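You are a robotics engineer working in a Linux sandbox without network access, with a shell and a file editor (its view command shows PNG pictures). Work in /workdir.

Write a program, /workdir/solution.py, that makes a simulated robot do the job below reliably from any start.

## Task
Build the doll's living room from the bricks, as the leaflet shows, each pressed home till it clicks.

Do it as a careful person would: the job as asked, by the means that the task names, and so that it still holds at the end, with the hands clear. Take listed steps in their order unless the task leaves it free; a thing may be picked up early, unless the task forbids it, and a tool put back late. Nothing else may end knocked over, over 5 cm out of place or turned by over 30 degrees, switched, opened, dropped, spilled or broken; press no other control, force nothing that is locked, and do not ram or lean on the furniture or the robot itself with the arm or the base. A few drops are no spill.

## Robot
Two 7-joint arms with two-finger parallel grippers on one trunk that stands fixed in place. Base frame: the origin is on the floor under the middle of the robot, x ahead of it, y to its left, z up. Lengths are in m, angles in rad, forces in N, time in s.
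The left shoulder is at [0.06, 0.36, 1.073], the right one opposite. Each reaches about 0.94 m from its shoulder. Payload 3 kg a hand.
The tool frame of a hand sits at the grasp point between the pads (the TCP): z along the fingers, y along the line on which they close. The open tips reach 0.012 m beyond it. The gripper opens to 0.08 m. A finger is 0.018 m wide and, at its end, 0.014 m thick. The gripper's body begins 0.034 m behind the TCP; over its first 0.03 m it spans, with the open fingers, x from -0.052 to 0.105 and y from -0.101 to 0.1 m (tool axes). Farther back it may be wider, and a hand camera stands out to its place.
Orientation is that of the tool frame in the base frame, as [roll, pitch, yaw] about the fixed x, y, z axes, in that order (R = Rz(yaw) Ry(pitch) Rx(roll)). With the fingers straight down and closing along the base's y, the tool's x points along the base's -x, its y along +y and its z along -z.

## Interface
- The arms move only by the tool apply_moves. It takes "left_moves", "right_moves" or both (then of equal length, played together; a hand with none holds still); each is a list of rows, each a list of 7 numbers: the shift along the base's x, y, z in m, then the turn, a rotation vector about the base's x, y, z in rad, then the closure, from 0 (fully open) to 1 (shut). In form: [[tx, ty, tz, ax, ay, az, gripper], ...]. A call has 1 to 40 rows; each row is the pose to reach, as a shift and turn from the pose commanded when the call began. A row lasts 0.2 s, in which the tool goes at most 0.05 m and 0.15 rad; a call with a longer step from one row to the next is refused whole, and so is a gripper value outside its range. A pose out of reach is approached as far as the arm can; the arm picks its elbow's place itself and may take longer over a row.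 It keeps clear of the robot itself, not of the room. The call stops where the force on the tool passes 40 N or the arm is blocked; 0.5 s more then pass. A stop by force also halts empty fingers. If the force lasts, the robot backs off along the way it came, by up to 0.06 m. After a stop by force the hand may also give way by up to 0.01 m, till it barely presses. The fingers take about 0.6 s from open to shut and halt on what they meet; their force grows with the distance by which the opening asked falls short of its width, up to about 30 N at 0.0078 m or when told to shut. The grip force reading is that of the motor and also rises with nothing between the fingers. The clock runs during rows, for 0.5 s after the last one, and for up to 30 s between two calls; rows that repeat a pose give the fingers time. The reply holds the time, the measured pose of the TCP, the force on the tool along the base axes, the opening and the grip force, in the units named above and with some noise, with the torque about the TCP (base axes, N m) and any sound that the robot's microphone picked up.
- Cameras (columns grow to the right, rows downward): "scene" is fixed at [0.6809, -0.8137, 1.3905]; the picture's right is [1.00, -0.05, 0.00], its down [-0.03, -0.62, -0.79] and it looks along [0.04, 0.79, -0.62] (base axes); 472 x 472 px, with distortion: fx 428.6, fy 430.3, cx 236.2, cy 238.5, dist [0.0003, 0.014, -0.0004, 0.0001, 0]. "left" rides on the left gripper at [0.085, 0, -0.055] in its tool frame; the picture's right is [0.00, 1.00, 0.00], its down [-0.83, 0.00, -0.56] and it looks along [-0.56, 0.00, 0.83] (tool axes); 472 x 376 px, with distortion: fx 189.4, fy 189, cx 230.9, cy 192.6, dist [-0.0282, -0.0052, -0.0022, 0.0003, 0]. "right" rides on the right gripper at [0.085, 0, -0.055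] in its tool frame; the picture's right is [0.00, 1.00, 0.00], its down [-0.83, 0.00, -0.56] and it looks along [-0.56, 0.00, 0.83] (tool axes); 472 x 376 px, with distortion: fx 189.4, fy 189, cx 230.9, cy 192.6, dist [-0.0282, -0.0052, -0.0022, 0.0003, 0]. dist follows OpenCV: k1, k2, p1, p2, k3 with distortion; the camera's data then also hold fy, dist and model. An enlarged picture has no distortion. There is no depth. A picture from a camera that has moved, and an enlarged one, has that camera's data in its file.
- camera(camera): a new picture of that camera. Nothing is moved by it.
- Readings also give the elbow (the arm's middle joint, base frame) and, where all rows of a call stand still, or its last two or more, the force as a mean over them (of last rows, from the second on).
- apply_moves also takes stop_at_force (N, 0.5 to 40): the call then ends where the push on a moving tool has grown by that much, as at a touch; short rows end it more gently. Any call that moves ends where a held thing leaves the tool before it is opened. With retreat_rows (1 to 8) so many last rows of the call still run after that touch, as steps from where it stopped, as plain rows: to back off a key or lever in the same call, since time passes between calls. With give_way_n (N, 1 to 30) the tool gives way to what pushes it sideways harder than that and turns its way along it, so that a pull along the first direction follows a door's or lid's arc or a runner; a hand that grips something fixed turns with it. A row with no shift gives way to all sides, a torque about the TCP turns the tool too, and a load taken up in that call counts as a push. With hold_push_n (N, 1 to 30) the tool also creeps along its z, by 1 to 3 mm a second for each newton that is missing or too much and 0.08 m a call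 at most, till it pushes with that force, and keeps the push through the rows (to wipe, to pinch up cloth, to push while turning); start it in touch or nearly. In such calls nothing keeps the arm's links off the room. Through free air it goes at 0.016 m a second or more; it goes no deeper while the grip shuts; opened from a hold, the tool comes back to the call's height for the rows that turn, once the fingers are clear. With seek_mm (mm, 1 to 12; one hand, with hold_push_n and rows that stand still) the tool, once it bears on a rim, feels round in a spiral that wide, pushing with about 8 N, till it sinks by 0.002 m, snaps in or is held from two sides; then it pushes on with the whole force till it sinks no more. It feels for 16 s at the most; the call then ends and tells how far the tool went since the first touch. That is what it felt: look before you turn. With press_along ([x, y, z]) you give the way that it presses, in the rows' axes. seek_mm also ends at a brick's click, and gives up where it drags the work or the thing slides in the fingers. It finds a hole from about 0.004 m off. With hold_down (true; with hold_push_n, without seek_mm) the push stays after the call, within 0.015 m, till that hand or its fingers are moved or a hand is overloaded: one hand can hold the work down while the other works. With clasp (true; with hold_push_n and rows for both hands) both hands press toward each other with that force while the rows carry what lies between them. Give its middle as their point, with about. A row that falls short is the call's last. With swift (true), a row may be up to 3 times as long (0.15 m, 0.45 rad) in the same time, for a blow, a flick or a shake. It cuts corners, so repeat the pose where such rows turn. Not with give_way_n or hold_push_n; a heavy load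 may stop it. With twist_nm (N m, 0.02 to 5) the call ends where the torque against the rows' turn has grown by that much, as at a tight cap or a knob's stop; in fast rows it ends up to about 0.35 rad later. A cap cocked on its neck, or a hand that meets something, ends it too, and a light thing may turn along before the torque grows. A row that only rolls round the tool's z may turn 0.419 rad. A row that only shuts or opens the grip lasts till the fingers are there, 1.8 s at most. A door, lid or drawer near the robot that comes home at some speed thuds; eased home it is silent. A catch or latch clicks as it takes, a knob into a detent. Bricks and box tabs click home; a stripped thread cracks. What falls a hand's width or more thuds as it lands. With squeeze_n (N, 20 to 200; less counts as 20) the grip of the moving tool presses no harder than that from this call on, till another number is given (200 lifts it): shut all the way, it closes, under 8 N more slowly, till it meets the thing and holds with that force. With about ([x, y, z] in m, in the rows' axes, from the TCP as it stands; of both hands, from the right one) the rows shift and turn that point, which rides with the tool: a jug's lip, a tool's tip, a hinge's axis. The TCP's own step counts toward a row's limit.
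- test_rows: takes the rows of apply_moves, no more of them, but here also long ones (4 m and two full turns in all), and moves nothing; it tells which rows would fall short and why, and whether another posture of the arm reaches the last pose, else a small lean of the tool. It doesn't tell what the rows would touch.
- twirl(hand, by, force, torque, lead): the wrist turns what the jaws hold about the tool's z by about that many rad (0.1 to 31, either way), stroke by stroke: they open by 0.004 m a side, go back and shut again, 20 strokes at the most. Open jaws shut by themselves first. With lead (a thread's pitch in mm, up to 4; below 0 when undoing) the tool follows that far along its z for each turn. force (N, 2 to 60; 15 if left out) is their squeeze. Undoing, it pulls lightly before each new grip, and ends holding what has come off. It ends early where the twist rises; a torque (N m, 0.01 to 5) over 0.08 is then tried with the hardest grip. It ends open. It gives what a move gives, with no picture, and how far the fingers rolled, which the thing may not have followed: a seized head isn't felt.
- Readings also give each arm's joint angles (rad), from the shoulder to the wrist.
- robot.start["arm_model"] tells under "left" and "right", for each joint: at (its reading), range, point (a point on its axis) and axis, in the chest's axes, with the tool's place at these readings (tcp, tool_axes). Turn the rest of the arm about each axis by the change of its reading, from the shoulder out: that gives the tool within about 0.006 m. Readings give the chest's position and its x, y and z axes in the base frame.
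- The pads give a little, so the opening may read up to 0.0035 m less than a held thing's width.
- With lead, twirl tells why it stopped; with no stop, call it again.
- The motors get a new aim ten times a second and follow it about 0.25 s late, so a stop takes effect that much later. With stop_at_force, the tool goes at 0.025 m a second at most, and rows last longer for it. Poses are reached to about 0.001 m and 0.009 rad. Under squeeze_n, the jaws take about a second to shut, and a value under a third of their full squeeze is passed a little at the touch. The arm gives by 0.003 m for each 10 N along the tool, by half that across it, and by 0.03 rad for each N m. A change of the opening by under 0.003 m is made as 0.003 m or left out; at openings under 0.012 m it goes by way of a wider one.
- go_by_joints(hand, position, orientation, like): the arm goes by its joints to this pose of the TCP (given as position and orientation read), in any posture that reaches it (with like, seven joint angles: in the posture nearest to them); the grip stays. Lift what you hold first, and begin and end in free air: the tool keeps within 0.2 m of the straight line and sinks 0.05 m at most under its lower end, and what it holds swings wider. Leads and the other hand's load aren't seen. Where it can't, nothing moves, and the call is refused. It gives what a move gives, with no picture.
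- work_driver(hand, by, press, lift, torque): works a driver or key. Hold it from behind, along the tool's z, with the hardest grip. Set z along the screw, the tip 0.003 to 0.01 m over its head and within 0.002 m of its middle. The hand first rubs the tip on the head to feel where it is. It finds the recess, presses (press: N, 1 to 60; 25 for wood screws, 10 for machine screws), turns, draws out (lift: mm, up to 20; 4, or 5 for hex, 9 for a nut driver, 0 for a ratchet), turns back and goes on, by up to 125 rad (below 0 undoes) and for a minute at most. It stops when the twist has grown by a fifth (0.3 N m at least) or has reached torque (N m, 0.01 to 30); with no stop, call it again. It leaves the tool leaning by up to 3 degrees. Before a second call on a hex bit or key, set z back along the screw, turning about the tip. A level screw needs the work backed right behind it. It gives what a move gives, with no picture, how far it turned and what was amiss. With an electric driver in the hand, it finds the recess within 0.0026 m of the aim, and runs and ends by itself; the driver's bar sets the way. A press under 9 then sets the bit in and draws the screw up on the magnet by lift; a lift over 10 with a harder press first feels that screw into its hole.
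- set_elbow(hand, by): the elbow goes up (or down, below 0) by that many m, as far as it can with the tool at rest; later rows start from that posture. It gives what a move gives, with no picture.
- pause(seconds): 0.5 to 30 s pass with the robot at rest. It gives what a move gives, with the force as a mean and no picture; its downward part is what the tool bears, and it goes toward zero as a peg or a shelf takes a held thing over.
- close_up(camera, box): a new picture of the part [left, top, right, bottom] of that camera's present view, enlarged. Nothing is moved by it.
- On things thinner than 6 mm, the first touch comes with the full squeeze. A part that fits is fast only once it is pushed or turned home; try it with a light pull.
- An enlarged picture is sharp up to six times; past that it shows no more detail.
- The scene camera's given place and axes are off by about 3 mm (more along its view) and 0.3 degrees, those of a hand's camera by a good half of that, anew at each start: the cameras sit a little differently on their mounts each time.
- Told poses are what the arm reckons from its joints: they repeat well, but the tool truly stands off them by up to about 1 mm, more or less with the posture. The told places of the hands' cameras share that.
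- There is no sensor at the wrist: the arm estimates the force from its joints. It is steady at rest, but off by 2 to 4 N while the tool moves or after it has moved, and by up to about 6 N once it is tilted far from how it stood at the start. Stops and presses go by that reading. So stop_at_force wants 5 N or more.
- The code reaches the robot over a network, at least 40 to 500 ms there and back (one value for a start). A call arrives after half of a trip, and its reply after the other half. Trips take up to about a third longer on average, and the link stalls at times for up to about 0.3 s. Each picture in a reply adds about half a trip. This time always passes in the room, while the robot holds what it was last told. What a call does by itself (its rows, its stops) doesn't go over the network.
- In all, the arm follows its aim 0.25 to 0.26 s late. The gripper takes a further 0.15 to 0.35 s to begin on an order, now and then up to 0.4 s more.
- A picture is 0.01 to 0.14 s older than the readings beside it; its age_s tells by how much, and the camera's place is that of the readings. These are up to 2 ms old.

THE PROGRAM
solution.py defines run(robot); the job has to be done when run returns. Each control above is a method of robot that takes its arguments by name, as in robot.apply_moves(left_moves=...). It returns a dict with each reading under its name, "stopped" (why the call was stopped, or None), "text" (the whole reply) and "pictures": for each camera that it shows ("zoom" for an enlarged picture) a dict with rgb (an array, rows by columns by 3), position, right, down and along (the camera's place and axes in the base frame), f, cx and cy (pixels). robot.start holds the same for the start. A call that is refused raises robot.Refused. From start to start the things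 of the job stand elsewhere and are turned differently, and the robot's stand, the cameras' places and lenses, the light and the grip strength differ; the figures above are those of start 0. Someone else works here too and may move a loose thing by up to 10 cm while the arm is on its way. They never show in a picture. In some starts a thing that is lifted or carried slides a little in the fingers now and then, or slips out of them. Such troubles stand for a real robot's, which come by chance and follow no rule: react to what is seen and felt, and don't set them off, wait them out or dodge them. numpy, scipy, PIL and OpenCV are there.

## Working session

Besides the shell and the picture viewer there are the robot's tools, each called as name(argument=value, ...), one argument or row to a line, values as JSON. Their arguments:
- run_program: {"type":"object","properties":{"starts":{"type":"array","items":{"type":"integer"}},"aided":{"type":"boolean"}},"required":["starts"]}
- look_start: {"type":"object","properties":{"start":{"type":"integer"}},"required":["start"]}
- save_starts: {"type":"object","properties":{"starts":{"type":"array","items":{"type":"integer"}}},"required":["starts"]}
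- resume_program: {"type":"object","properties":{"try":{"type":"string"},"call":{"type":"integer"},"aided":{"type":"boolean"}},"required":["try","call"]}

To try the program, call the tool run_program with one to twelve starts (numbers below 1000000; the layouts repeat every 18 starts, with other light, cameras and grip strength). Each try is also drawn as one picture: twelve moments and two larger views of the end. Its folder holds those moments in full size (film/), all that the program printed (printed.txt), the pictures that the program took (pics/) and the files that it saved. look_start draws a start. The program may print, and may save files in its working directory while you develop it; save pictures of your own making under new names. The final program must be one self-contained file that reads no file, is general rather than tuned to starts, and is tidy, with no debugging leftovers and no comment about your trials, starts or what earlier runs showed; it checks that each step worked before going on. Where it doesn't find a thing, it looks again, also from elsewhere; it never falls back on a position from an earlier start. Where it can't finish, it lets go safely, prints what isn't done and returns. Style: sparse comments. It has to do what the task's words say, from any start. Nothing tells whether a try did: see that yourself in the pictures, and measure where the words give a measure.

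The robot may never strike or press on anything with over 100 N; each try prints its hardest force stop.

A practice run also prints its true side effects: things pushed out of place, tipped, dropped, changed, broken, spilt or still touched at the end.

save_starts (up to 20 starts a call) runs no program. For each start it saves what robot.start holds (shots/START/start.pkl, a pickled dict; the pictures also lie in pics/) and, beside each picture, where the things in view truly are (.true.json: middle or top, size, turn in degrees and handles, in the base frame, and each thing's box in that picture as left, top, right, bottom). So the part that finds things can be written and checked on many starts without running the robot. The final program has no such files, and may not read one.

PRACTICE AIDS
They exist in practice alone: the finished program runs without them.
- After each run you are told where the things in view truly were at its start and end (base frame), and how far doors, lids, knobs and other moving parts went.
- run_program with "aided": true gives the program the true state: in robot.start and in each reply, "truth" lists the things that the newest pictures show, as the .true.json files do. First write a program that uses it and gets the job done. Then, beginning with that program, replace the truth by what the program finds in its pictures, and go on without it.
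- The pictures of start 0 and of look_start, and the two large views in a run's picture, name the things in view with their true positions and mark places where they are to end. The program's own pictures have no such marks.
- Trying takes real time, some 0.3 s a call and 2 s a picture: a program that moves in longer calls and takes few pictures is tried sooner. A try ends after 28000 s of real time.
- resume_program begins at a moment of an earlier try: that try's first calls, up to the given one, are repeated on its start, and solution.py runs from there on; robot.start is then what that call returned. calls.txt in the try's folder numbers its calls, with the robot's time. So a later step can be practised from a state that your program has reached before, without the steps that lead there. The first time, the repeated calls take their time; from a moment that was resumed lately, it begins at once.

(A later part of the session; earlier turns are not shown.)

View /workdir/runs/013_start117/film.png

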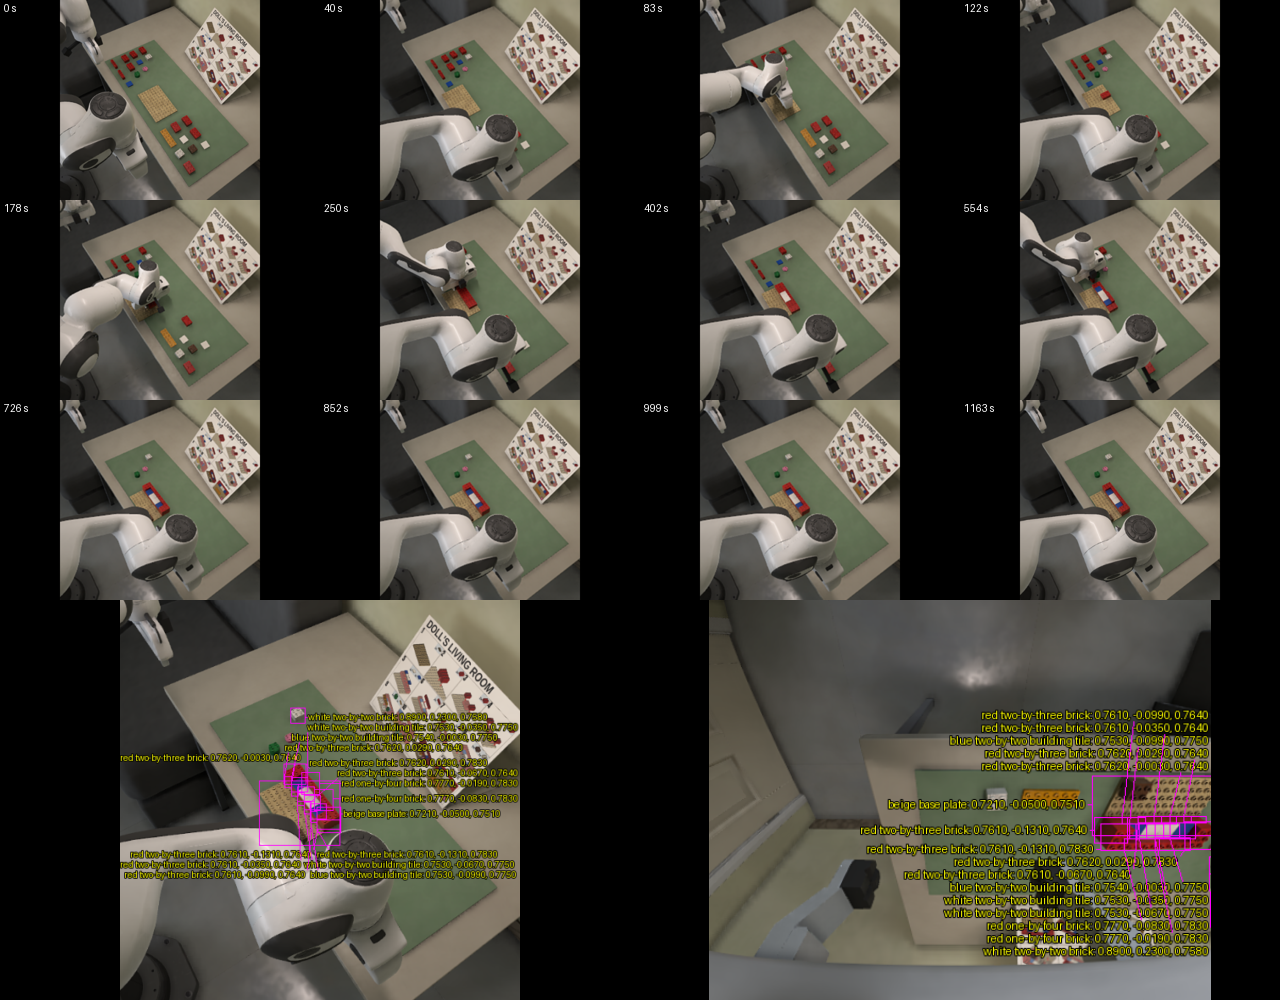

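```bash
cd /workdir && ls && wc -l src/* && cat build.sh && cat src/10_geometry* src/20_vision*
```

```text
bench.py
brief.py
build.sh
cases.py
dbg.py
debug_tail.py
ed.py
exp_base.py
fix.pkl
ids.py
lab.py
lay.py
lg.sh
lib.py
mis.py
mont.py
pics
rp.py
runs
seat.py
shots
showlog.py
solution.py
src
src_010
src_011
src_013
start0
t1.py
t10.py
t11.py
t12.py
t13.py
t14.py
t15.py
t16.py
t17.py
t2.py
t3.py
t4.py
t5.py
t6.py
t7.py
t8.py
t9.py
u.py
v
  157 src/10_geometry.py
  258 src/20_vision.py
  229 src/30_colour.py
  199 src/40_hand.py
  179 src/50_scene.py
  564 src/60_job.py
 1586 total
#!/bin/bash
cd /workdir; cat src/10* > lib.py; for f in src/20* src/30*; do printf '\n\n' >> lib.py; cat $f >> lib.py; done; cat src/[4-9]* >> lib.py
if [ "$1" = final ]; then cp lib.py solution.py; else cat lib.py debug_tail.py > solution.py; fi
python3 -c "import solution"
"""Builds the doll's living room from loose bricks on the studded base plate."""
import contextlib
import functools
import itertools
from collections import namedtuple

import cv2
import numpy as np
from scipy import ndimage
from scipy.optimize import least_squares
from scipy.spatial.transform import Rotation

PITCH = 0.016
BRICK, FLAT = 0.0192, 0.0064
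STUD_H, STUD_R, HOLE_R = 0.0042, 0.0046, 0.00283
PLAY, BEVEL = 0.0002, 0.0004

Kind = namedtuple("Kind", "name colour nx ny height studs round")
BASE = Kind("base plate", "beige", 8, 12, FLAT, True, False)
SEAT = Kind("red 2x3 brick", "red", 3, 2, BRICK, True, False)
BACK = Kind("red 1x4 brick", "red", 1, 4, BRICK, True, False)
BLUE_TILE = Kind("blue tile", "blue", 2, 2, FLAT, False, False)
WHITE_TILE = Kind("white tile", "white", 2, 2, FLAT, False, False)
LEG = Kind("white 2x2 brick", "white", 2, 2, BRICK, True, False)
POT = Kind("brown 2x2 brick", "brown", 2, 2, BRICK, True, False)
TOP = Kind("orange 2x6 plate", "orange", 2, 6, FLAT, True, False)
STEM = Kind("green round brick", "green", 2, 2, BRICK, True, True)
FLOWER = Kind("pink round plate", "pink", 2, 2, FLAT, True, True)
LOOSE_KINDS = (SEAT, BACK, BLUE_TILE, WHITE_TILE, LEG, POT, TOP, STEM, FLOWER)

# The leaflet: step, piece, its first row (from the front), its first column (from the left), bricks under it.
LEAFLET = (
    (2, SEAT, 5, 4, 0), (2, SEAT, 5, 6, 0),
    (3, SEAT, 5, 8, 0), (3, SEAT, 5, 2, 0),
    (4, SEAT, 5, 0, 0), (4, SEAT, 5, 10, 0),
    (5, WHITE_TILE, 5, 4, 1), (5, WHITE_TILE, 5, 6, 1), (5, BLUE_TILE, 5, 8, 1), (5, BLUE_TILE, 5, 2, 1),
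    (6, BACK, 7, 6, 1), (6, BACK, 7, 2, 1),
    (7, SEAT, 5, 0, 1), (7, SEAT, 5, 10, 1),
    (8, POT, 0, 10, 0), (8, LEG, 1, 6, 0), (8, LEG, 1, 2, 0),
    (9, TOP, 1, 2, 1), (9, STEM, 0, 10, 1),
    (10, FLOWER, 0, 10, 2),
)


def pose(position=(0, 0, 0), turn=(0, 0, 0)):
    T = np.eye(4)
    T[:3, :3] = Rotation.from_rotvec(turn).as_matrix()
    T[:3, 3] = position
    return T


def level(position, yaw=0.0):
    return pose(position, (0, 0, yaw))


def inverse(T):
    return np.linalg.inv(T)


def carry(T, points):
    return np.asarray(points, float) @ T[:3, :3].T + T[:3, 3]


def shifted(T, by):
    return pose(by) @ T


def turn_of(T):
    return Rotation.from_matrix(T[:3, :3]).as_rotvec()


def yaw_of(T):
    return np.arctan2(T[1, 0] - T[0, 1], T[0, 0] + T[1, 1])


def tilt_of(T):
    return np.arccos(np.clip(T[2, 2], -1, 1))


def wrap(angle, period=2 * np.pi):
    return (angle + period / 2) % period - period / 2


def alike(a, b):
    """Whether two kinds can be mistaken for each other from afar."""
    return (a.colour, a.nx, a.ny) == (b.colour, b.nx, b.ny)


def half_size(kind):
    return np.array([kind.nx, kind.ny]) * PITCH / 2 - PLAY


def full_height(kind):
    return kind.height + STUD_H * kind.studs


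def stud_centres(kind):
    if not kind.studs:
        return np.zeros((0, 2))
    grid = itertools.product(np.arange(kind.nx) - (kind.nx - 1) / 2, np.arange(kind.ny) - (kind.ny - 1) / 2)
    return PITCH * np.array(list(grid))


def circle(n):
    a = (np.arange(n) + 0.5) * 2 * np.pi / n
    return np.stack([np.cos(a), np.sin(a)], 1)


def at_height(xy, z):
    return np.column_stack([xy, np.broadcast_to(z, len(xy))])


def outline(kind):
    if kind.round:
        return circle(24) * half_size(kind)
    return half_size(kind) * [[1, 1], [-1, 1], [-1, -1], [1, -1]]


def hull_points(kind):
    rims = (stud_centres(kind)[:, None] + STUD_R * circle(8)).reshape(-1, 2)
    return np.vstack([at_height(outline(kind), 0), at_height(outline(kind), kind.height),
                      at_height(rims, full_height(kind))])


# A solid is an upright box, or a cylinder of radius half[0], standing on the origin of its frame.
Solid = namedtuple("Solid", "frame half height round")


def solids_of(kind, T, studs=True):
    found = [Solid(T, half_size(kind), kind.height, kind.round)]
    for x, y in stud_centres(kind) if studs else ():
        frame = T.copy()
        frame[:3, 3] = carry(T, (x, y, kind.height))
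        found.append(Solid(frame, np.array([STUD_R, STUD_R]), STUD_H, True))
    return found


def hidden(points, eye, solids, shrink=0.0002):
    """Which points lie inside or behind one of the solids."""
    out = np.zeros(len(points), bool)
    for solid in solids:
        R, origin = solid.frame[:3, :3], solid.frame[:3, 3]
        e = (eye - origin) @ R
        d = (points - eye) @ R
        d[np.abs(d) < 1e-9] = 1e-9
        high = np.append(solid.half - shrink, solid.height - shrink)
        low = np.append(-high[:2], -shrink)
        t0, t1 = (low - e) / d, (high - e) / d
        enter, leave = np.minimum(t0, t1).max(1), np.maximum(t0, t1).min(1)
        if solid.round:
            a, b = (d[:, :2] ** 2).sum(1), d[:, :2] @ e[:2]
            root = np.sqrt(np.maximum(b * b - a * (e[:2] @ e[:2] - high[0] ** 2), 0))
            enter, leave = np.maximum(enter, (-b - root) / a), np.minimum(leave, (-b + root) / a)
        out |= (enter < leave) & (enter < 1) & (leave > 0)
    return out


class View:
    """A picture with its camera; fix is the measured error of the camera's mount, lift that of the arm's height."""

    def __init__(self, picture, fix=np.eye(4), lift=0.0):
        self.rgb = np.ascontiguousarray(picture["rgb"], np.uint8)
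        self.size = np.array(self.rgb.shape[1::-1])
        axes = np.array([picture["right"], picture["down"], picture["along"]], float).T
        self.told = pose(np.add(picture["position"], (0, 0, lift)), Rotation.from_matrix(axes).as_rotvec())
        self.frame = self.told @ fix
        self.eye = self.frame[:3, 3]
        self.focal = np.array([picture["f"], picture.get("fy") or picture["f"]], float)
        self.centre = np.array([picture["cx"], picture["cy"]], float)
        self.dist = np.zeros(5) if picture.get("dist") is None else np.array(picture["dist"], float)
        self.smooth = cv2.GaussianBlur(self.rgb.astype(np.float32), (0, 0), 0.7)
        light = cv2.GaussianBlur(self.smooth, (0, 0), 8) + 30
        self.gx = cv2.Scharr(self.smooth, cv2.CV_32F, 1, 0) / (32 * light)
        self.gy = cv2.Scharr(self.smooth, cv2.CV_32F, 0, 1) / (32 * light)
        self.grain = float(np.median(np.linalg.norm(self.gx, axis=2))) + 0.002

    def ridges(self):
        """For eight directions, how near each pixel is to an edge that faces that way."""
        maps = []
        for a in np.arange(8) * np.pi / 8:
            across = np.linalg.norm(self.gx * np.cos(a) + self.gy * np.sin(a), axis=2)
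            along = np.linalg.norm(self.gy * np.cos(a) - self.gx * np.sin(a), axis=2)
            edge = np.maximum(across - 0.7 * along - self.grain, 0).astype(np.float32)
            edge = edge / (edge + 4 * self.grain)
            edge = cv2.GaussianBlur(edge, (0, 0), 1.0) - 0.5 * cv2.GaussianBlur(edge, (0, 0), 5)
            edge[[0, -1]] = edge[:, [0, -1]] = 0
            maps.append(edge)
        return np.array(maps)

    def project(self, points):
        c = (np.asarray(points, float) - self.eye) @ self.frame[:3, :3]
        depth = np.maximum(c[..., 2], 1e-3)
        x, y = c[..., 0] / depth, c[..., 1] / depth
        if self.dist.any():
            k1, k2, p1, p2, k3 = self.dist
            r = np.minimum(x * x + y * y, 3.2)
            s = 1 + r * (k1 + r * (k2 + r * k3))
            x, y = x * s + 2 * p1 * x * y + p2 * (r + 2 * x * x), y * s + p1 * (r + 2 * y * y) + 2 * p2 * x * y
        return np.stack([x, y], -1) * self.focal + self.centre

    def inside(self, uv, margin=3):
        return ((uv >= margin) & (uv < self.size - 1 - margin)).all(-1)

    def pixel_size(self, point):
        return (np.asarray(point) - self.eye) @ self.frame[:3, 2] / self.focal[0]


def sample(image, uv):
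    uv = np.asarray(uv, np.float32)
    return cv2.remap(image, uv[..., 0], uv[..., 1], cv2.INTER_LINEAR, borderMode=cv2.BORDER_REPLICATE)


def edge_rows(kind, eye, step):
    """Rows of point, tangent, weight and trust along the edges of a piece that show from eye, in its own frame."""
    rows = []

    def line(a, b, weight):
        n = max(int(np.linalg.norm(b - a) / step), 2)
        s = (np.arange(n) + 0.5)[:, None] / n
        rows.append(np.column_stack([a + s * (b - a), np.tile((b - a) / np.linalg.norm(b - a), (n, 1)),
                                     np.full(n, weight)]))

    def rounded(a, b, one, other, weight):
        """An edge between faces with these normals shows where the line of sight grazes its rounding."""
        out = one + other
        if min(one @ (eye - a), other @ (eye - a)) < 0:
            across = np.cross(b - a, eye - a)
            out = across * (across @ out)
        inset = BEVEL * kind.studs * (out / np.linalg.norm(out) - one - other)
        line(a + inset, b + inset, weight)

    def ring(centre, radius, z, near, far):
        u = circle(max(int(2 * np.pi * radius / step), 10))
        facing = u @ (eye[:2] - centre) > radius
        rows.append(np.column_stack([at_height(centre + radius * u, z), -u[:, 1], u[:, 0], 0 * u[:, 0],
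                                     np.where(facing, near, far)]))

    def flanks(centre, radius, z0, z1, weight):
        d = eye[:2] - centre
        if np.linalg.norm(d) > 3 * radius:
            for side in (-1, 1):
                a = np.arctan2(d[1], d[0]) + side * np.arccos(radius / np.linalg.norm(d))
                p = centre + radius * np.array([np.cos(a), np.sin(a)])
                line(np.append(p, z0), np.append(p, z1), weight)

    h = kind.height
    if kind.round:
        radius = half_size(kind)[0]
        ring(np.zeros(2), radius, h, 0.6, 1)
        ring(np.zeros(2), radius, 0, 1, 0)
        flanks(np.zeros(2), radius, 0, h, 1)
    else:
        corners, up = at_height(outline(kind), 0), np.array([0, 0, 1])
        sides = np.roll(corners, -1, 0) - corners
        normals = np.cross(sides, up) / np.linalg.norm(sides, axis=1, keepdims=True)
        facing = (normals * (eye - corners)).sum(1) > 0
        for i, (a, b) in enumerate(zip(corners, corners + sides)):
            rounded(a + h * up, b + h * up, normals[i], up, 0.6 if facing[i] else 1)
            if facing[i]:
                rounded(a, b, normals[i], -up, 1)
            if facing[i] != facing[i - 1]:
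                rounded(a, a + h * up, normals[i], normals[i - 1], 1)
    for centre in stud_centres(kind):
        ring(centre, HOLE_R, h + STUD_H, 1, 1)
        ring(centre, STUD_R, h + STUD_H, 0, 0.5)
    # The points of one edge share its bias, so a long edge is trusted no more than a short one.
    rows = np.vstack([np.column_stack([edge, edge[:, 6] * min(1, 7 / len(edge))]) for edge in rows])
    return rows[rows[:, 6] > 0]


class Edges:
    """The visible edges of a rigid group of pieces, given as (kind, frame within the group), at pose T."""

    def __init__(self, view, parts, T, cover=()):
        self.view = view
        step = max(5 * view.pixel_size(T[:3, 3]), 0.001)
        points, tangents, weights, owners, solids = [], [], [], [], list(cover)
        for i, (kind, frame) in enumerate(parts):
            rows = edge_rows(kind, carry(inverse(T @ frame), view.eye), step)
            points.append(carry(frame, rows[:, :3]))
            tangents.append(rows[:, 3:6] @ frame[:3, :3].T)
            weights.append(rows[:, 6:])
            owners.append(np.full(len(rows), i))
            solids += solids_of(kind, T @ frame)
        points = np.vstack(points)
        world = carry(T, points)
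        keep = view.inside(view.project(world), 6)
        keep[keep] = ~hidden(world[keep], view.eye, solids)
        self.points, self.tangents = points[keep], np.vstack(tangents)[keep]
        (self.weights, self.trust), self.owners = np.vstack(weights)[keep].T, np.concatenate(owners)[keep]

    def in_picture(self, T):
        uv = self.view.project(carry(T, self.points))
        along = self.view.project(carry(T, self.points + 1e-4 * self.tangents)) - uv
        along /= np.linalg.norm(along, axis=1, keepdims=True) + 1e-12
        return uv, along[:, ::-1] * [1, -1]

    def offsets(self, T, reach):
        """For each point, how far along its normal the picture's edge lies, and how plain that edge is."""
        uv, normal = self.in_picture(T)
        s = np.arange(-np.ceil(2 * reach) - 2, np.ceil(2 * reach) + 3) / 2
        across, lengthwise = 0, 0
        for slide in (-1.5, 0, 1.5):
            at = (uv + slide * normal[:, ::-1] * [1, -1])[:, None] + s[None, :, None] * normal[:, None]
            gx, gy = sample(self.view.gx, at), sample(self.view.gy, at)
            across = across + (gx * normal[:, 0, None, None] + gy * normal[:, 1, None, None]) / 3
            lengthwise = lengthwise + (gy * normal[:, 0, None, None] - gx * normal[:, 1, None, None]) / 3
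        g, other = np.linalg.norm(across, axis=2), np.linalg.norm(lengthwise, axis=2)
        mid = g[:, 1:-1]
        peak = (mid >= g[:, :-2]) & (mid > g[:, 2:]) & (mid > 1.5 * other[:, 1:-1])
        best = np.argmax(peak * mid * np.exp(-0.5 * (s[1:-1] / (0.6 * reach)) ** 2), 1) + 1
        i = np.arange(len(uv))
        before, top, after = g[i, best - 1], g[i, best], g[i, best + 1]
        offset = s[best] + 0.25 * np.clip((after - before) / np.maximum(2 * top - before - after, 1e-9), -1, 1)
        plain = np.clip((top / self.view.grain - 1.2) / 2.5, 0, 1) * peak[i, best - 1] * self.view.inside(uv)
        return uv, normal, offset, plain

    def agreement(self, T):
        _, _, offset, plain = self.offsets(T, 2)
        return self.weights * plain * (np.abs(offset) < 1.3)

    def score(self, T):
        if len(self.points) < 12:
            return 0.0
        return self.agreement(T).sum() / self.weights.sum()

    def search(self, T, turns, shifts, apart):
        """The likeliest few of the poses T @ turn, each also shifted by shifts, that lie this far apart."""
        view = self.view
        pick = np.linspace(0, len(self.points) - 1, min(len(self.points), 700)).astype(int)
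        totals = []
        for turn in turns:
            _, normal = self.in_picture(T @ turn)
            way = np.round(np.arctan2(normal[pick, 1], normal[pick, 0]) * 8 / np.pi).astype(int) % 8
            uv = view.project(carry(T @ turn, self.points[pick])[None] + (shifts @ T[:3, :3].T)[:, None])
            uv = np.clip(np.round(uv).astype(int), 0, view.size - 1)
            totals.append(view.ridges[way[None], uv[..., 1], uv[..., 0]] @ self.weights[pick])
        totals, found = np.array(totals), []
        while len(found) < 3 and np.isfinite(totals).any():
            turn, shift = np.unravel_index(totals.argmax(), totals.shape)
            found.append(T @ pose(shifts[shift]) @ turns[turn])
            totals[:, np.linalg.norm(shifts - shifts[shift], axis=1) < apart] = -np.inf
        return found

    def refine(self, T, prior, sigma):
        """Least squares on the edges; sigma holds how far (x, y, z, roll, pitch, yaw) may stray from prior."""
        stiffness = 1 / np.asarray(sigma, float) ** 2
        for reach in (3, 2.5, 2, 1.5, 1.5) if len(self.points) >= 12 else ():
            uv, normal, offset, plain = self.offsets(T, reach)
            J = np.column_stack([
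                ((self.view.project(carry(T @ pose(d[:3], d[3:]), self.points)) - uv) * normal).sum(1) / 1e-5
                for d in 1e-5 * np.eye(6)])
            away = inverse(prior) @ T
            away = np.append(away[:3, 3], turn_of(away))
            d = np.zeros(6)
            for _ in range(4):
                w = self.trust * plain / (1 + ((offset - J @ d) / (0.6 * reach)) ** 2) ** 2 * 0.5
                d = np.linalg.solve(J.T @ (w[:, None] * J) + np.diag(stiffness), J.T @ (w * offset) - stiffness * away)
            T = T @ pose(d[:3], d[3:])
        return T


def spread(limit, step):
    n = int(np.ceil(limit / step))
    return np.arange(-n, n + 1) * limit / max(n, 1)


def grid(limits, step):
    return np.array(list(itertools.product(*(spread(limit, step) for limit in limits))))


def fit(view, parts, guess, sigma, shift=(0, 0, 0), yaw=0.0, roll=0.0, cover=(), prior=None):
    """Pose of the parts near guess and the share of their edges found; shift, yaw and roll bound the search."""
    edges = Edges(view, parts, guess, cover)
    if len(edges.points) < 12:
        return guess, 0.0
    step = 2 * view.pixel_size(guess[:3, 3])
    swing = step / np.sqrt((edges.points ** 2).sum(1).mean())
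    turns = [pose(turn=(r, 0, y)) for r in spread(roll, swing) for y in spread(yaw, swing)]
    found = []
    first, *others = edges.search(guess, turns, grid(shift, step), 2.2 * step)
    for T in [first, guess] + others if any(shift) else [first]:
        for _ in range(2):
            edges = Edges(view, parts, T, cover)
            T = edges.refine(T, guess if prior is None else prior, sigma)
        found.append((T, edges.score(T)))
        if found[-1][1] > 0.87:
            break
    return max(found, key=lambda f: f[1] - 8 * np.linalg.norm((f[0] - guess)[:3, 3]))


def blankness(view, kind, T):
    """Share of a piece's top that shows no edges, as on a tile."""
    uv = view.project(carry(T, at_height(grid(0.7 * half_size(kind), 0.001), kind.height)))[None]
    return (np.linalg.norm(np.concatenate([sample(view.gx, uv), sample(view.gy, uv)], -1), axis=-1) < 0.05).mean()


def solve_mount(cameras, sightings, top):
    """Error of a hand camera's mount, from the plate as seen (in the camera's frame) from several told poses.

    top is the height of the plate's underside as the fingers felt it.
    """
    first = cameras[0] @ sightings[0]

    def misfit(q):
        fix, plate = pose(q[:3], q[3:6]), first @ pose(q[6:9], q[9:])
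        errors = [inverse(plate) @ camera @ fix @ seen for camera, seen in zip(cameras, sightings)]
        return np.concatenate([q[:3] / 0.003, q[3:6] / 0.004, [(plate[2, 3] - top) / 5e-5], plate[2, :2] / 0.002]
                              + [np.append(e[:3, 3] / 2e-4, turn_of(e) / 0.001) for e in errors])

    found = least_squares(misfit, np.zeros(12), x_scale=0.001)
    return pose(found.x[:3], found.x[3:6]), float(np.abs(found.fun[9:]).max())
```

```bash
cd /workdir && cat src/30_colour* src/40_hand*
```

```text
COLOURS = ("unseen", "other", "mat", "grey", "white", "beige", "red", "blue", "brown", "orange", "green", "pink")
CODE = {name: i for i, name in enumerate(COLOURS)}
KIN = {"red": ("pink", "brown"), "pink": ("red",), "brown": ("orange", "red"), "orange": ("brown",)}
MAT_RGB = np.array([0.83, 1.0, 0.82], np.float32)
CELL = 0.001

# A loose piece; rest turns its own frame into the way it lies, and T is level, on the mat under its middle.
Piece = namedtuple("Piece", "kind T rest")
UPRIGHT = np.eye(4)


def mat_colour(view):
    pixels = view.smooth[::2, ::2].reshape(-1, 3) + 1
    red, blue = pixels[:, 0] / pixels[:, 1], pixels[:, 2] / pixels[:, 1]
    green = (red > 0.62) & (red < 0.945) & (blue > 0.55) & (blue < 0.91) & (pixels[:, 1] > 25)
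    return np.median(pixels[green], 0) if green.mean() > 0.02 else None


def colour_map(view, balance):
    """The colour of each pixel by name; balance is how this camera shows the mat."""
    hue, sat, val = cv2.split(cv2.cvtColor((view.smooth + 1) / balance * MAT_RGB, cv2.COLOR_RGB2HSV))
    hue = (hue + 70) % 360 - 70
    mat = (hue > 80) & (hue < 150) & (sat > 0.115)
    val /= np.median(val[mat]) if mat.mean() > 0.02 else np.median(val)
    warm = (hue > 11.5) & (hue < 58)
    rules = (
        ("green", (hue > 117) & (hue < 165) & (sat > 0.41)),
        ("mat", mat),
        ("blue", (hue > 195) & (hue < 255) & (sat > 0.25)),
        ("pink", (hue < -13) & (sat > 0.17)),
        ("red", (hue <= 11.5) & (sat > 0.22)),
        ("brown", warm & (hue < 31.5) & (sat > 0.24) & (val < 1.15)),
        ("orange", warm & (sat > 0.56)),
        ("beige", warm & (sat > 0.2)),
        ("grey", (sat < 0.2) & (val > 0.35)),
    )
    return np.select([hit for _, hit in rules], [CODE[name] for name, _ in rules], CODE["other"]).astype(np.uint8), val


def evidence(colours, colour):
    """How much each cell speaks for a piece of this colour; glare, shade and kindred hues count about half."""
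    worth = np.full(len(COLOURS), -0.5, np.float32)
    worth[[CODE["mat"], CODE["grey"]]] = 0
    worth[[CODE[name] for name in ("unseen", "other", "white", "beige", *KIN.get(colour, ()))]] = 0.55
    worth[CODE[colour]] = 1
    return worth[colours]


def paint(canvas, corners, value):
    cv2.fillConvexPoly(canvas, cv2.convexHull(np.round(corners * 16).astype(np.int32)), value, shift=4)


def solid_corners(solid):
    return carry(solid.frame, np.array(list(itertools.product((-1, 1), (-1, 1), (0, 1)))) * [*solid.half, solid.height])


def back_to_front(parts, T, eye):
    return sorted(parts, key=lambda p: (round(p[1][2, 3], 3), -np.linalg.norm((T @ p[1])[:2, 3] - eye[:2])))


def seen_colours(view, balance, cover):
    colours, light = colour_map(view, balance)
    for solid in cover:
        paint(colours, view.project(solid_corners(solid)), CODE["unseen"])
    return colours, light


def colour_misfit(view, colours, parts, T):
    """Share of the model's outline that the picture's colours contradict; it tells a fit that is a stud off."""
    expected = np.zeros_like(colours)
    for kind, frame in back_to_front(parts, T, view.eye):
        paint(expected, view.project(carry(T @ frame, hull_points(kind))), CODE[kind.colour])
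    rim = np.ones((5, 5), np.uint8)
    within, around = cv2.erode(expected, rim) > 0, cv2.dilate(expected, rim) > 0
    tinted = cv2.dilate(np.isin(expected, (CODE["green"], CODE["white"])).astype(np.uint8), rim) > 0
    wrong = (within & ~tinted & (colours == CODE["mat"])) | (~around & (colours == CODE["beige"]))
    wrong = cv2.morphologyEx(wrong.astype(np.uint8), cv2.MORPH_OPEN, rim) > 0
    near = ndimage.distance_transform_edt(~around) < 1.2 * PITCH / view.pixel_size(T[:3, 3])
    return (wrong & near).sum() / max((within & (colours != CODE["unseen"])).sum(), 1)


class Plan:
    """A picture's colours laid onto the plane of the mat, in cells of a millimetre."""

    def __init__(self, view, colours, light, floor, mat=None):
        self.eye, self.floor = view.eye, floor
        ahead = view.frame[:3, :3] @ [*((view.size * [0.5, 0.4] - view.centre) / view.focal), 1]
        middle = self.eye + ahead * (floor - self.eye[2]) / ahead[2]
        span = min(0.4, 0.9 * view.size[0] * view.pixel_size(middle))
        self.origin = middle[:2] - span
        cells = np.moveaxis(np.indices((int(2 * span / CELL),) * 2), 0, -1)
        xy = self.origin + CELL * cells
        uv = view.project(np.concatenate([xy, np.full_like(xy[..., :1], floor)], -1)).astype(np.float32)
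        self.colours = cv2.remap(colours, uv[..., 0], uv[..., 1], cv2.INTER_NEAREST)
        self.colours[~view.inside(uv, 1)] = CODE["unseen"]
        self.light = sample(light, uv)
        self.blind = cv2.dilate((self.colours == CODE["unseen"]).astype(np.uint8), np.ones((3, 3)), borderValue=1) > 0
        self.mark_white(self.mat_outline() if mat is None else mat)

    def cells(self, xy):
        return ((np.asarray(xy) - self.origin) / CELL)[..., ::-1]

    def cast(self, points):
        return self.cells((self.eye + (points - self.eye) * (self.floor - self.eye[2]) / (points[:, 2:] - self.eye[2]))[:, :2])

    def mat_outline(self):
        mask = cv2.morphologyEx((self.colours == CODE["mat"]).astype(np.uint8), cv2.MORPH_OPEN, np.ones((7, 7)))
        contours = cv2.findContours(mask, cv2.RETR_EXTERNAL, cv2.CHAIN_APPROX_SIMPLE)[0]
        if not contours:
            return np.zeros((0, 2))
        return self.origin + CELL * cv2.convexHull(max(contours, key=cv2.contourArea))[:, 0, ::-1]

    def mark_white(self, mat):
        """Grey is a white piece on the mat; off it, only where it is brighter than the table around."""
        on_mat = np.zeros_like(self.colours)
        if len(mat):
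            paint(on_mat, self.cells(mat), 1)
        self.on_mat = cv2.erode(on_mat, np.ones((9, 9))) > 0
        light = np.clip(self.light * 100, 0, 255).astype(np.uint8)
        bright = light > 1.2 * cv2.medianBlur(light, 81)
        self.colours[(self.colours == CODE["grey"]) & (self.on_mat | bright)] = CODE["white"]

    def sees(self, xy, margin):
        col, row = np.round(self.cells(xy)).astype(int)
        m = int(margin / CELL)
        return min(row, col) >= m and max(row, col) < len(self.blind) - m and \
            not self.blind[row - m:row + m + 1, col - m:col + m + 1].any()

    def silhouette(self, kind, T, margin=0):
        mask = np.zeros_like(self.colours)
        paint(mask, self.cast(carry(T, hull_points(kind))), 1)
        return cv2.dilate(mask, np.ones((2 * margin + 1,) * 2)) > 0

    def erase(self, parts, T):
        """Takes out what is built, and what lies around the mat."""
        self.colours[~self.on_mat & np.isin(self.colours, (CODE["beige"], CODE["other"]))] = CODE["grey"]
        for kind, frame in parts:
            self.colours[self.silhouette(kind, T @ frame, 3) & np.isin(self.colours, (CODE[kind.colour], CODE["other"]))] = CODE["grey"]

    def blobs(self, family, least):
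        mask = np.isin(self.colours, [CODE[colour] for colour in family]).astype(np.uint8)
        mask = cv2.morphologyEx(cv2.morphologyEx(mask, cv2.MORPH_CLOSE, np.ones((3, 3))), cv2.MORPH_OPEN, np.ones((5, 5)))
        marks, _ = ndimage.label(mask)
        for i, box in enumerate(ndimage.find_objects(marks), 1):
            if (marks[box] == i).sum() * CELL ** 2 > least:
                blob = np.zeros(mask.shape, bool)
                blob[box] = ndimage.binary_fill_holes(marks[box] == i)
                yield blob

    def template(self, parts, T, radius):
        """The parts at T as they would show, in a square that has T's place in its middle."""
        canvas = np.zeros((2 * radius + 1,) * 2, np.uint8)
        casts = [(kind, self.cast(carry(T @ frame, hull_points(kind)))) for kind, frame in back_to_front(parts, T, self.eye)]
        middle = np.round(np.mean([c.mean(0) for _, c in casts[:1]], 0))
        for kind, corners in casts:
            paint(canvas, corners - middle + radius, CODE[kind.colour])
        return canvas, middle

    def match(self, blob, kind, rest):
        """Best level pose of one piece within a blob, the evidence for it, and its own size in cells."""
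        rows, cols = np.nonzero(blob)
        radius = int(np.linalg.norm(half_size(kind)) / CELL) + 30
        corner = np.array([cols.min(), rows.min()])
        patch = np.pad(evidence(self.colours, kind.colour) * (blob | self.blind), radius)
        patch = patch[rows.min():rows.max() + 2 * radius + 1, cols.min():cols.max() + 2 * radius + 1]
        height = carry(rest, hull_points(kind))[:, 2].max() / 2
        ground = np.append(self.origin + CELL * np.array([rows.mean(), cols.mean()]), self.floor)
        place = ground + (self.eye - ground) * [1, 1, 0] * height / (self.eye[2] - self.floor)
        period = 180 if kind.nx != kind.ny else 1 if kind.round else 90
        best = (-np.inf,)
        for yaw in np.radians(np.arange(0, period if rest is UPRIGHT else 360, 5)):
            canvas, middle = self.template([(kind, rest)], level(place, yaw), radius)
            _, shared, _, at = cv2.minMaxLoc(cv2.matchTemplate(patch, (canvas > 0).astype(np.float32), cv2.TM_CCORR))
            size = (canvas > 0).sum()
            if 2 * shared - size > best[0]:
                shift = CELL * (corner + at - middle)[::-1] * (1 - height / (self.eye[2] - self.floor))
                best = (2 * shared - size, level(place + [*shift, 0], yaw), shared, size)
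        return best[1:]

    def pieces(self):
        blobs = self.blobs(set(COLOURS) - {"unseen", "mat", "grey"}, 3.5e-4)
        return [piece for blob in blobs if blob.sum() * CELL ** 2 < 0.02 for piece in self.explain(blob)]

    def explain(self, blob):
        """The pieces that show whole in one blob; those that touch are taken out of it one by one."""
        for _ in range(8):
            kinds = [kind for kind in LOOSE_KINDS if (self.colours[blob] == CODE[kind.colour]).sum() > 25 * kind.nx * kind.ny]
            tries = [(kind, UPRIGHT, *self.match(blob, kind, UPRIGHT)) for kind in kinds]
            tries = [t for t in tries if t[3] > 0.6 * t[4]]
            if not tries:
                return
            kind, rest, T, _, _ = max(tries, key=lambda t: 2 * t[3] - t[4])
            taken = self.silhouette(kind, T @ rest)
            if not (taken & self.blind).any():
                yield Piece(kind, T, rest)
            blob = cv2.morphologyEx((blob & ~taken).astype(np.uint8), cv2.MORPH_OPEN, np.ones((7, 7))) > 0

    def bare_plate(self):
        """Pose of the empty plate, its height taken from how large it shows."""
        for blob in sorted(self.blobs(["beige"], 0.012), key=np.sum, reverse=True):
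            (col, row), (a, b), angle = cv2.minAreaRect(np.argwhere(blob)[:, ::-1].astype(np.float32))
            if (blob & self.blind).any() or blob.sum() < 0.85 * a * b or abs(max(a, b) / min(a, b) - 1.5) > 0.15:
                continue
            scale = np.sqrt(4 * np.prod(half_size(BASE) + 0.001) / (a * b)) / CELL
            top = self.eye + scale * (np.append(self.origin + CELL * np.array([row, col]), self.floor) - self.eye)
            return level(top - [0, 0, FLAT], wrap(-np.radians(angle + 90 * (a < b)), np.pi))
        return None

    def model(self, parts):
        """Pose of the plate with what is built on it, and the share of it that the colours bear out."""
        coarse = self.colours[::2, ::2]
        beige = ndimage.uniform_filter((coarse == CODE["beige"]).astype(np.float32), 40)
        spot = np.array(np.unravel_index(beige.argmax(), beige.shape))
        place = np.append(self.origin + 2 * CELL * spot, self.floor)
        patch = np.pad(coarse, 120)[spot[0]:spot[0] + 241, spot[1]:spot[1] + 241]
        best = (-np.inf, None)
        for yaw in np.radians(np.arange(-90, 90 if len(parts) == 1 else 270, 2.5)):
            canvas, middle = self.template(parts, level(place, yaw), 150)
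            canvas = canvas[::2, ::2]
            total = sum(cv2.matchTemplate((patch == code) - (patch == CODE["mat"]).astype(np.float32),
                                          (canvas == code).astype(np.float32), cv2.TM_CCORR)
                        for code in np.unique(canvas[canvas > 0]))
            _, shared, _, at = cv2.minMaxLoc(total / (canvas > 0).sum())
            if shared > best[0]:
                shift = CELL * (2 * (spot + np.array(at)[::-1] - 45) - middle[::-1])
                best = (shared, level(place + [*shift, 0], yaw))
        return best[1], best[0]




TIP = 0.012
FULL_GAP = 0.08
LENS_AT = (0.085, 0, -0.055)
GIVE_UP, GIVE_OUT = 0.00064, 0.00013
DOWN = pose(turn=(0, np.pi, 0))


class Setback(Exception):
    """A step went wrong and has to be tried anew."""


def hand_solids(tool, gap):
    """The fingers and the underside of the gripper's body."""
    fingers = [Solid(tool @ pose((0, side * (gap + inner + outer) / 2, z)), np.array([half, (outer - inner) / 2]), length, False)
               for side in (-1, 1) for inner, outer, z, length, half in
               ((0.0003, 0.014, -0.007, 0.019, 0.009), (0.008, 0.022, -0.02, 0.015, 0.01), (0.014, 0.03, -0.04, 0.022, 0.011))]
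    return fingers + [Solid(tool @ pose((-0.01, 0, -0.064)), np.array([0.04, 0.1]), 0.03, False)]


def hand_points(tool, gap):
    faces = [carry(s.frame, at_height(grid(s.half, 0.005), s.height)) for s in hand_solids(tool, gap)[:-1]]
    body = at_height(grid((0.0785, 0.101), 0.008) + [0.0265, 0], -0.034)
    return np.vstack(faces + [carry(tool, body)])


def clearance(points, solids, floor):
    """Least distance of points, brought straight down to where they are, from the solids and the floor."""
    least = 4 * (points[:, 2].min() - floor)
    for solid in solids:
        p = (points - solid.frame[:3, 3]) @ solid.frame[:3, :3]
        beside = np.linalg.norm(p[:, :2], axis=1) - solid.half[0] if solid.round else (np.abs(p[:, :2]) - solid.half).max(1)
        least = min(least, np.maximum(beside, p[:, 2] - solid.height).min())
    return least


def raised(T, height):
    return shifted(T, (0, 0, max(height - T[2, 3], 0)))


class Ear:
    """Counts the pieces that are fast: one more for each click, one less for each pop."""

    def __init__(self):
        self.fast = 0

    def listen(self, reply):
        heard = " ".join(line for line in reply["text"].splitlines() if line.startswith("heard"))
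        self.fast += heard.count("click") - heard.count("pop")


class Hand:
    """One arm with its gripper and camera."""

    def __init__(self, robot, name, ear):
        self.robot, self.name, self.ear = robot, name, ear
        self.side = 1 if name == "left" else -1
        self.shoulder = np.array(robot.start["chest position"]) + [0.06, 0.36 * self.side, 0]
        self.skew = np.zeros(3)
        self.read(robot.start)
        self.aim, self.gap = self.pose, FULL_GAP
        self.lens = View(robot.start["pictures"][name])
        self.mount = pose(LENS_AT, turn_of(inverse(self.pose) @ self.lens.told))
        self.fix, self.lift = np.eye(4), 0.0
        self.balance = mat_colour(self.lens)
        self.load = None

    def read(self, reply):
        self.ear.listen(reply)
        turn = Rotation.from_euler("xyz", reply[self.name + "_orientation"]).as_rotvec()
        self.pose = pose(reply[self.name + "_position"] + self.skew, turn)
        self.force = np.array(reply[self.name + "_contact_force"])
        self.opening = reply[self.name + "_opening"]

    def here(self):
        """The measured place with the turn last asked for; chasing the measured turn makes the wrist hunt."""
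        astray = np.linalg.norm(turn_of(self.pose @ inverse(self.aim))) > 0.02
        return pose(self.pose[:3, 3], turn_of(self.pose if astray else self.aim))

    def mid_heading(self, T):
        """The heading at which the last joint is in the middle of its range."""
        x, y = T[:2, 3] - self.shoulder[:2]
        return np.arctan2(y, x) - self.side * np.pi / 4

    def heading(self, T):
        return self.mid_heading(T) + wrap(yaw_of(T @ DOWN) - self.mid_heading(T))

    def slack(self, T):
        """How much farther the arm could stretch at this pose."""
        along = T[:3, 2]
        out = T[:3, 3] - 0.207 * along - self.shoulder
        across = out - (out @ along) * along
        return 0.707 - np.linalg.norm(out - 0.088 * across / np.linalg.norm(across))

    def reaches(self, T):
        return self.slack(T) > 0 and abs(self.heading(T) - self.mid_heading(T)) < 2.75

    def within_reach(self, T):
        back = np.append(self.shoulder[:2] - T[:2, 3], 0)
        return shifted(T, back / np.linalg.norm(back) * max(-1.1 * self.slack(T), 0))

    def path(self, goal, step):
        ends = np.array([[*T[:3, 3], self.heading(T), *turn_of(level((0, 0, 0), -self.heading(T)) @ T @ DOWN)]
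                         for T in (self.aim, goal)])
        way = ends[1] - ends[0]
        need = max(np.linalg.norm(way[:3]) / step, (abs(way[3]) + np.linalg.norm(way[4:])) / 0.14)
        count = int(need) + (3 if need > 1 else 1)
        pace = np.minimum(np.minimum(np.arange(count), np.arange(count)[::-1]) + 1, 2.5)
        return [level(q[:3], q[3]) @ pose(turn=q[4:]) @ DOWN for q in ends[0] + np.outer(pace.cumsum() / pace.sum(), way)]

    def play(self, poses, **options):
        rows = [[*(T[:3, 3] - self.aim[:3, 3]), *turn_of(T @ inverse(self.aim)), 1 - self.gap / FULL_GAP] for T in poses]
        reply = self.robot.apply_moves(**{self.name + "_moves": np.array(rows).tolist()}, **options)
        self.read(reply)
        self.aim = self.pose if reply["stopped"] else poses[-1]
        return reply["stopped"]

    def move(self, goal, step=0.04, **options):
        """Goes straight to goal; false if a touch that was asked for ended the move."""
        poses, stopped = self.path(goal, step), None
        while poses and not stopped:
            stopped, poses = self.play(poses[:20], **options), poses[20:]
        self.aim = self.here()
        if stopped and not ("stop_at_force" in options and "asked" in stopped):
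            raise Setback(stopped)
        return not stopped

    def rise(self, height):
        if self.pose[2, 3] < height - 0.005:
            self.move(raised(self.aim, height), 0.02)

    def travel(self, goal, height):
        """Goes to goal, keeping at least this high on the way across."""
        self.rise(height)
        self.move(raised(goal, height))
        if goal[2, 3] < height - 0.003:
            self.move(goal, 0.02)

    def feel(self, goal):
        """Goes slowly toward goal; true if something was touched before."""
        return not self.move(goal, 0.005, stop_at_force=7)

    def nudge(self, shift, yaw=0.0, step=0.002):
        self.move(level(self.aim[:3, 3] + shift, yaw) @ pose(turn=turn_of(self.aim)), step)

    def set_gap(self, gap):
        self.gap = min(gap, FULL_GAP)
        self.play([self.aim] * 3)
        self.aim = self.here()

    def press(self, lead, most):
        """Goes down by lead, pushes harder and harder till it clicks, and eases off; true if the push made it sink."""
        fast, rest, start = self.ear.fast, self.force[2], self.aim
        out = start[:2, 3] - self.shoulder[:2]
        give = np.append(GIVE_OUT * out / np.linalg.norm(out), GIVE_UP)
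        stopped = lead > 0 and self.play(self.path(shifted(start, (0, 0, -lead)), 0.002))
        touch = self.pose[2, 3]
        while not stopped and self.ear.fast == fast and start[2, 3] - self.aim[2, 3] < 0.04:
            missing = most - (self.force[2] - rest)
            if missing < 2:
                break
            stopped = self.play(self.path(shifted(self.aim, -min(missing, 8) * give), 0.002))
        sank = touch - self.pose[2, 3] > 0.0006
        if not stopped:
            self.move(self.here(), 0.004)
        return sank

    def seek(self):
        """Feels round for the studs with the held piece; true if it has found them."""
        before = self.pose[2, 3]
        stopped = self.play([self.aim] * 3, seek_mm=2.5, hold_push_n=18, press_along=[0, 0, -1])
        self.aim = self.pose
        return before - self.pose[2, 3] > 0.0008 or "sank" in (stopped or "")

    def look(self, point=None, half=0.06):
        """A picture, enlarged to this half width around point if one is given."""
        if point is None:
            reply = self.robot.camera(camera=self.name)
        else:
            seen = carry(self.lens.told @ inverse(self.pose @ self.mount), point)
            size = self.lens.size * min(half / self.lens.pixel_size(seen) / self.lens.size[0], 0.5)
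            middle = np.clip(self.lens.project(seen), size, self.lens.size - size)
            reply = self.robot.close_up(camera=self.name, box=[int(v) for v in (*(middle - size), *(middle + size))])
        self.ear.listen(reply)
        view = View(reply["pictures"][self.name if point is None else "zoom"], self.fix, self.lift)
        tool = view.told @ inverse(self.mount)
        self.skew = self.skew + tool[:3, 3] - self.pose[:3, 3]
        self.pose = tool
        self.aim = self.here()
        return view

    def adjust(self, fix, lift):
        self.fix, self.lift = fix, self.lift + lift
        self.skew = self.skew + (0, 0, lift)
        self.pose, self.aim = (shifted(T, (0, 0, lift)) for T in (self.pose, self.aim))

    def cover(self):
        return hand_solids(self.pose, self.opening)
```

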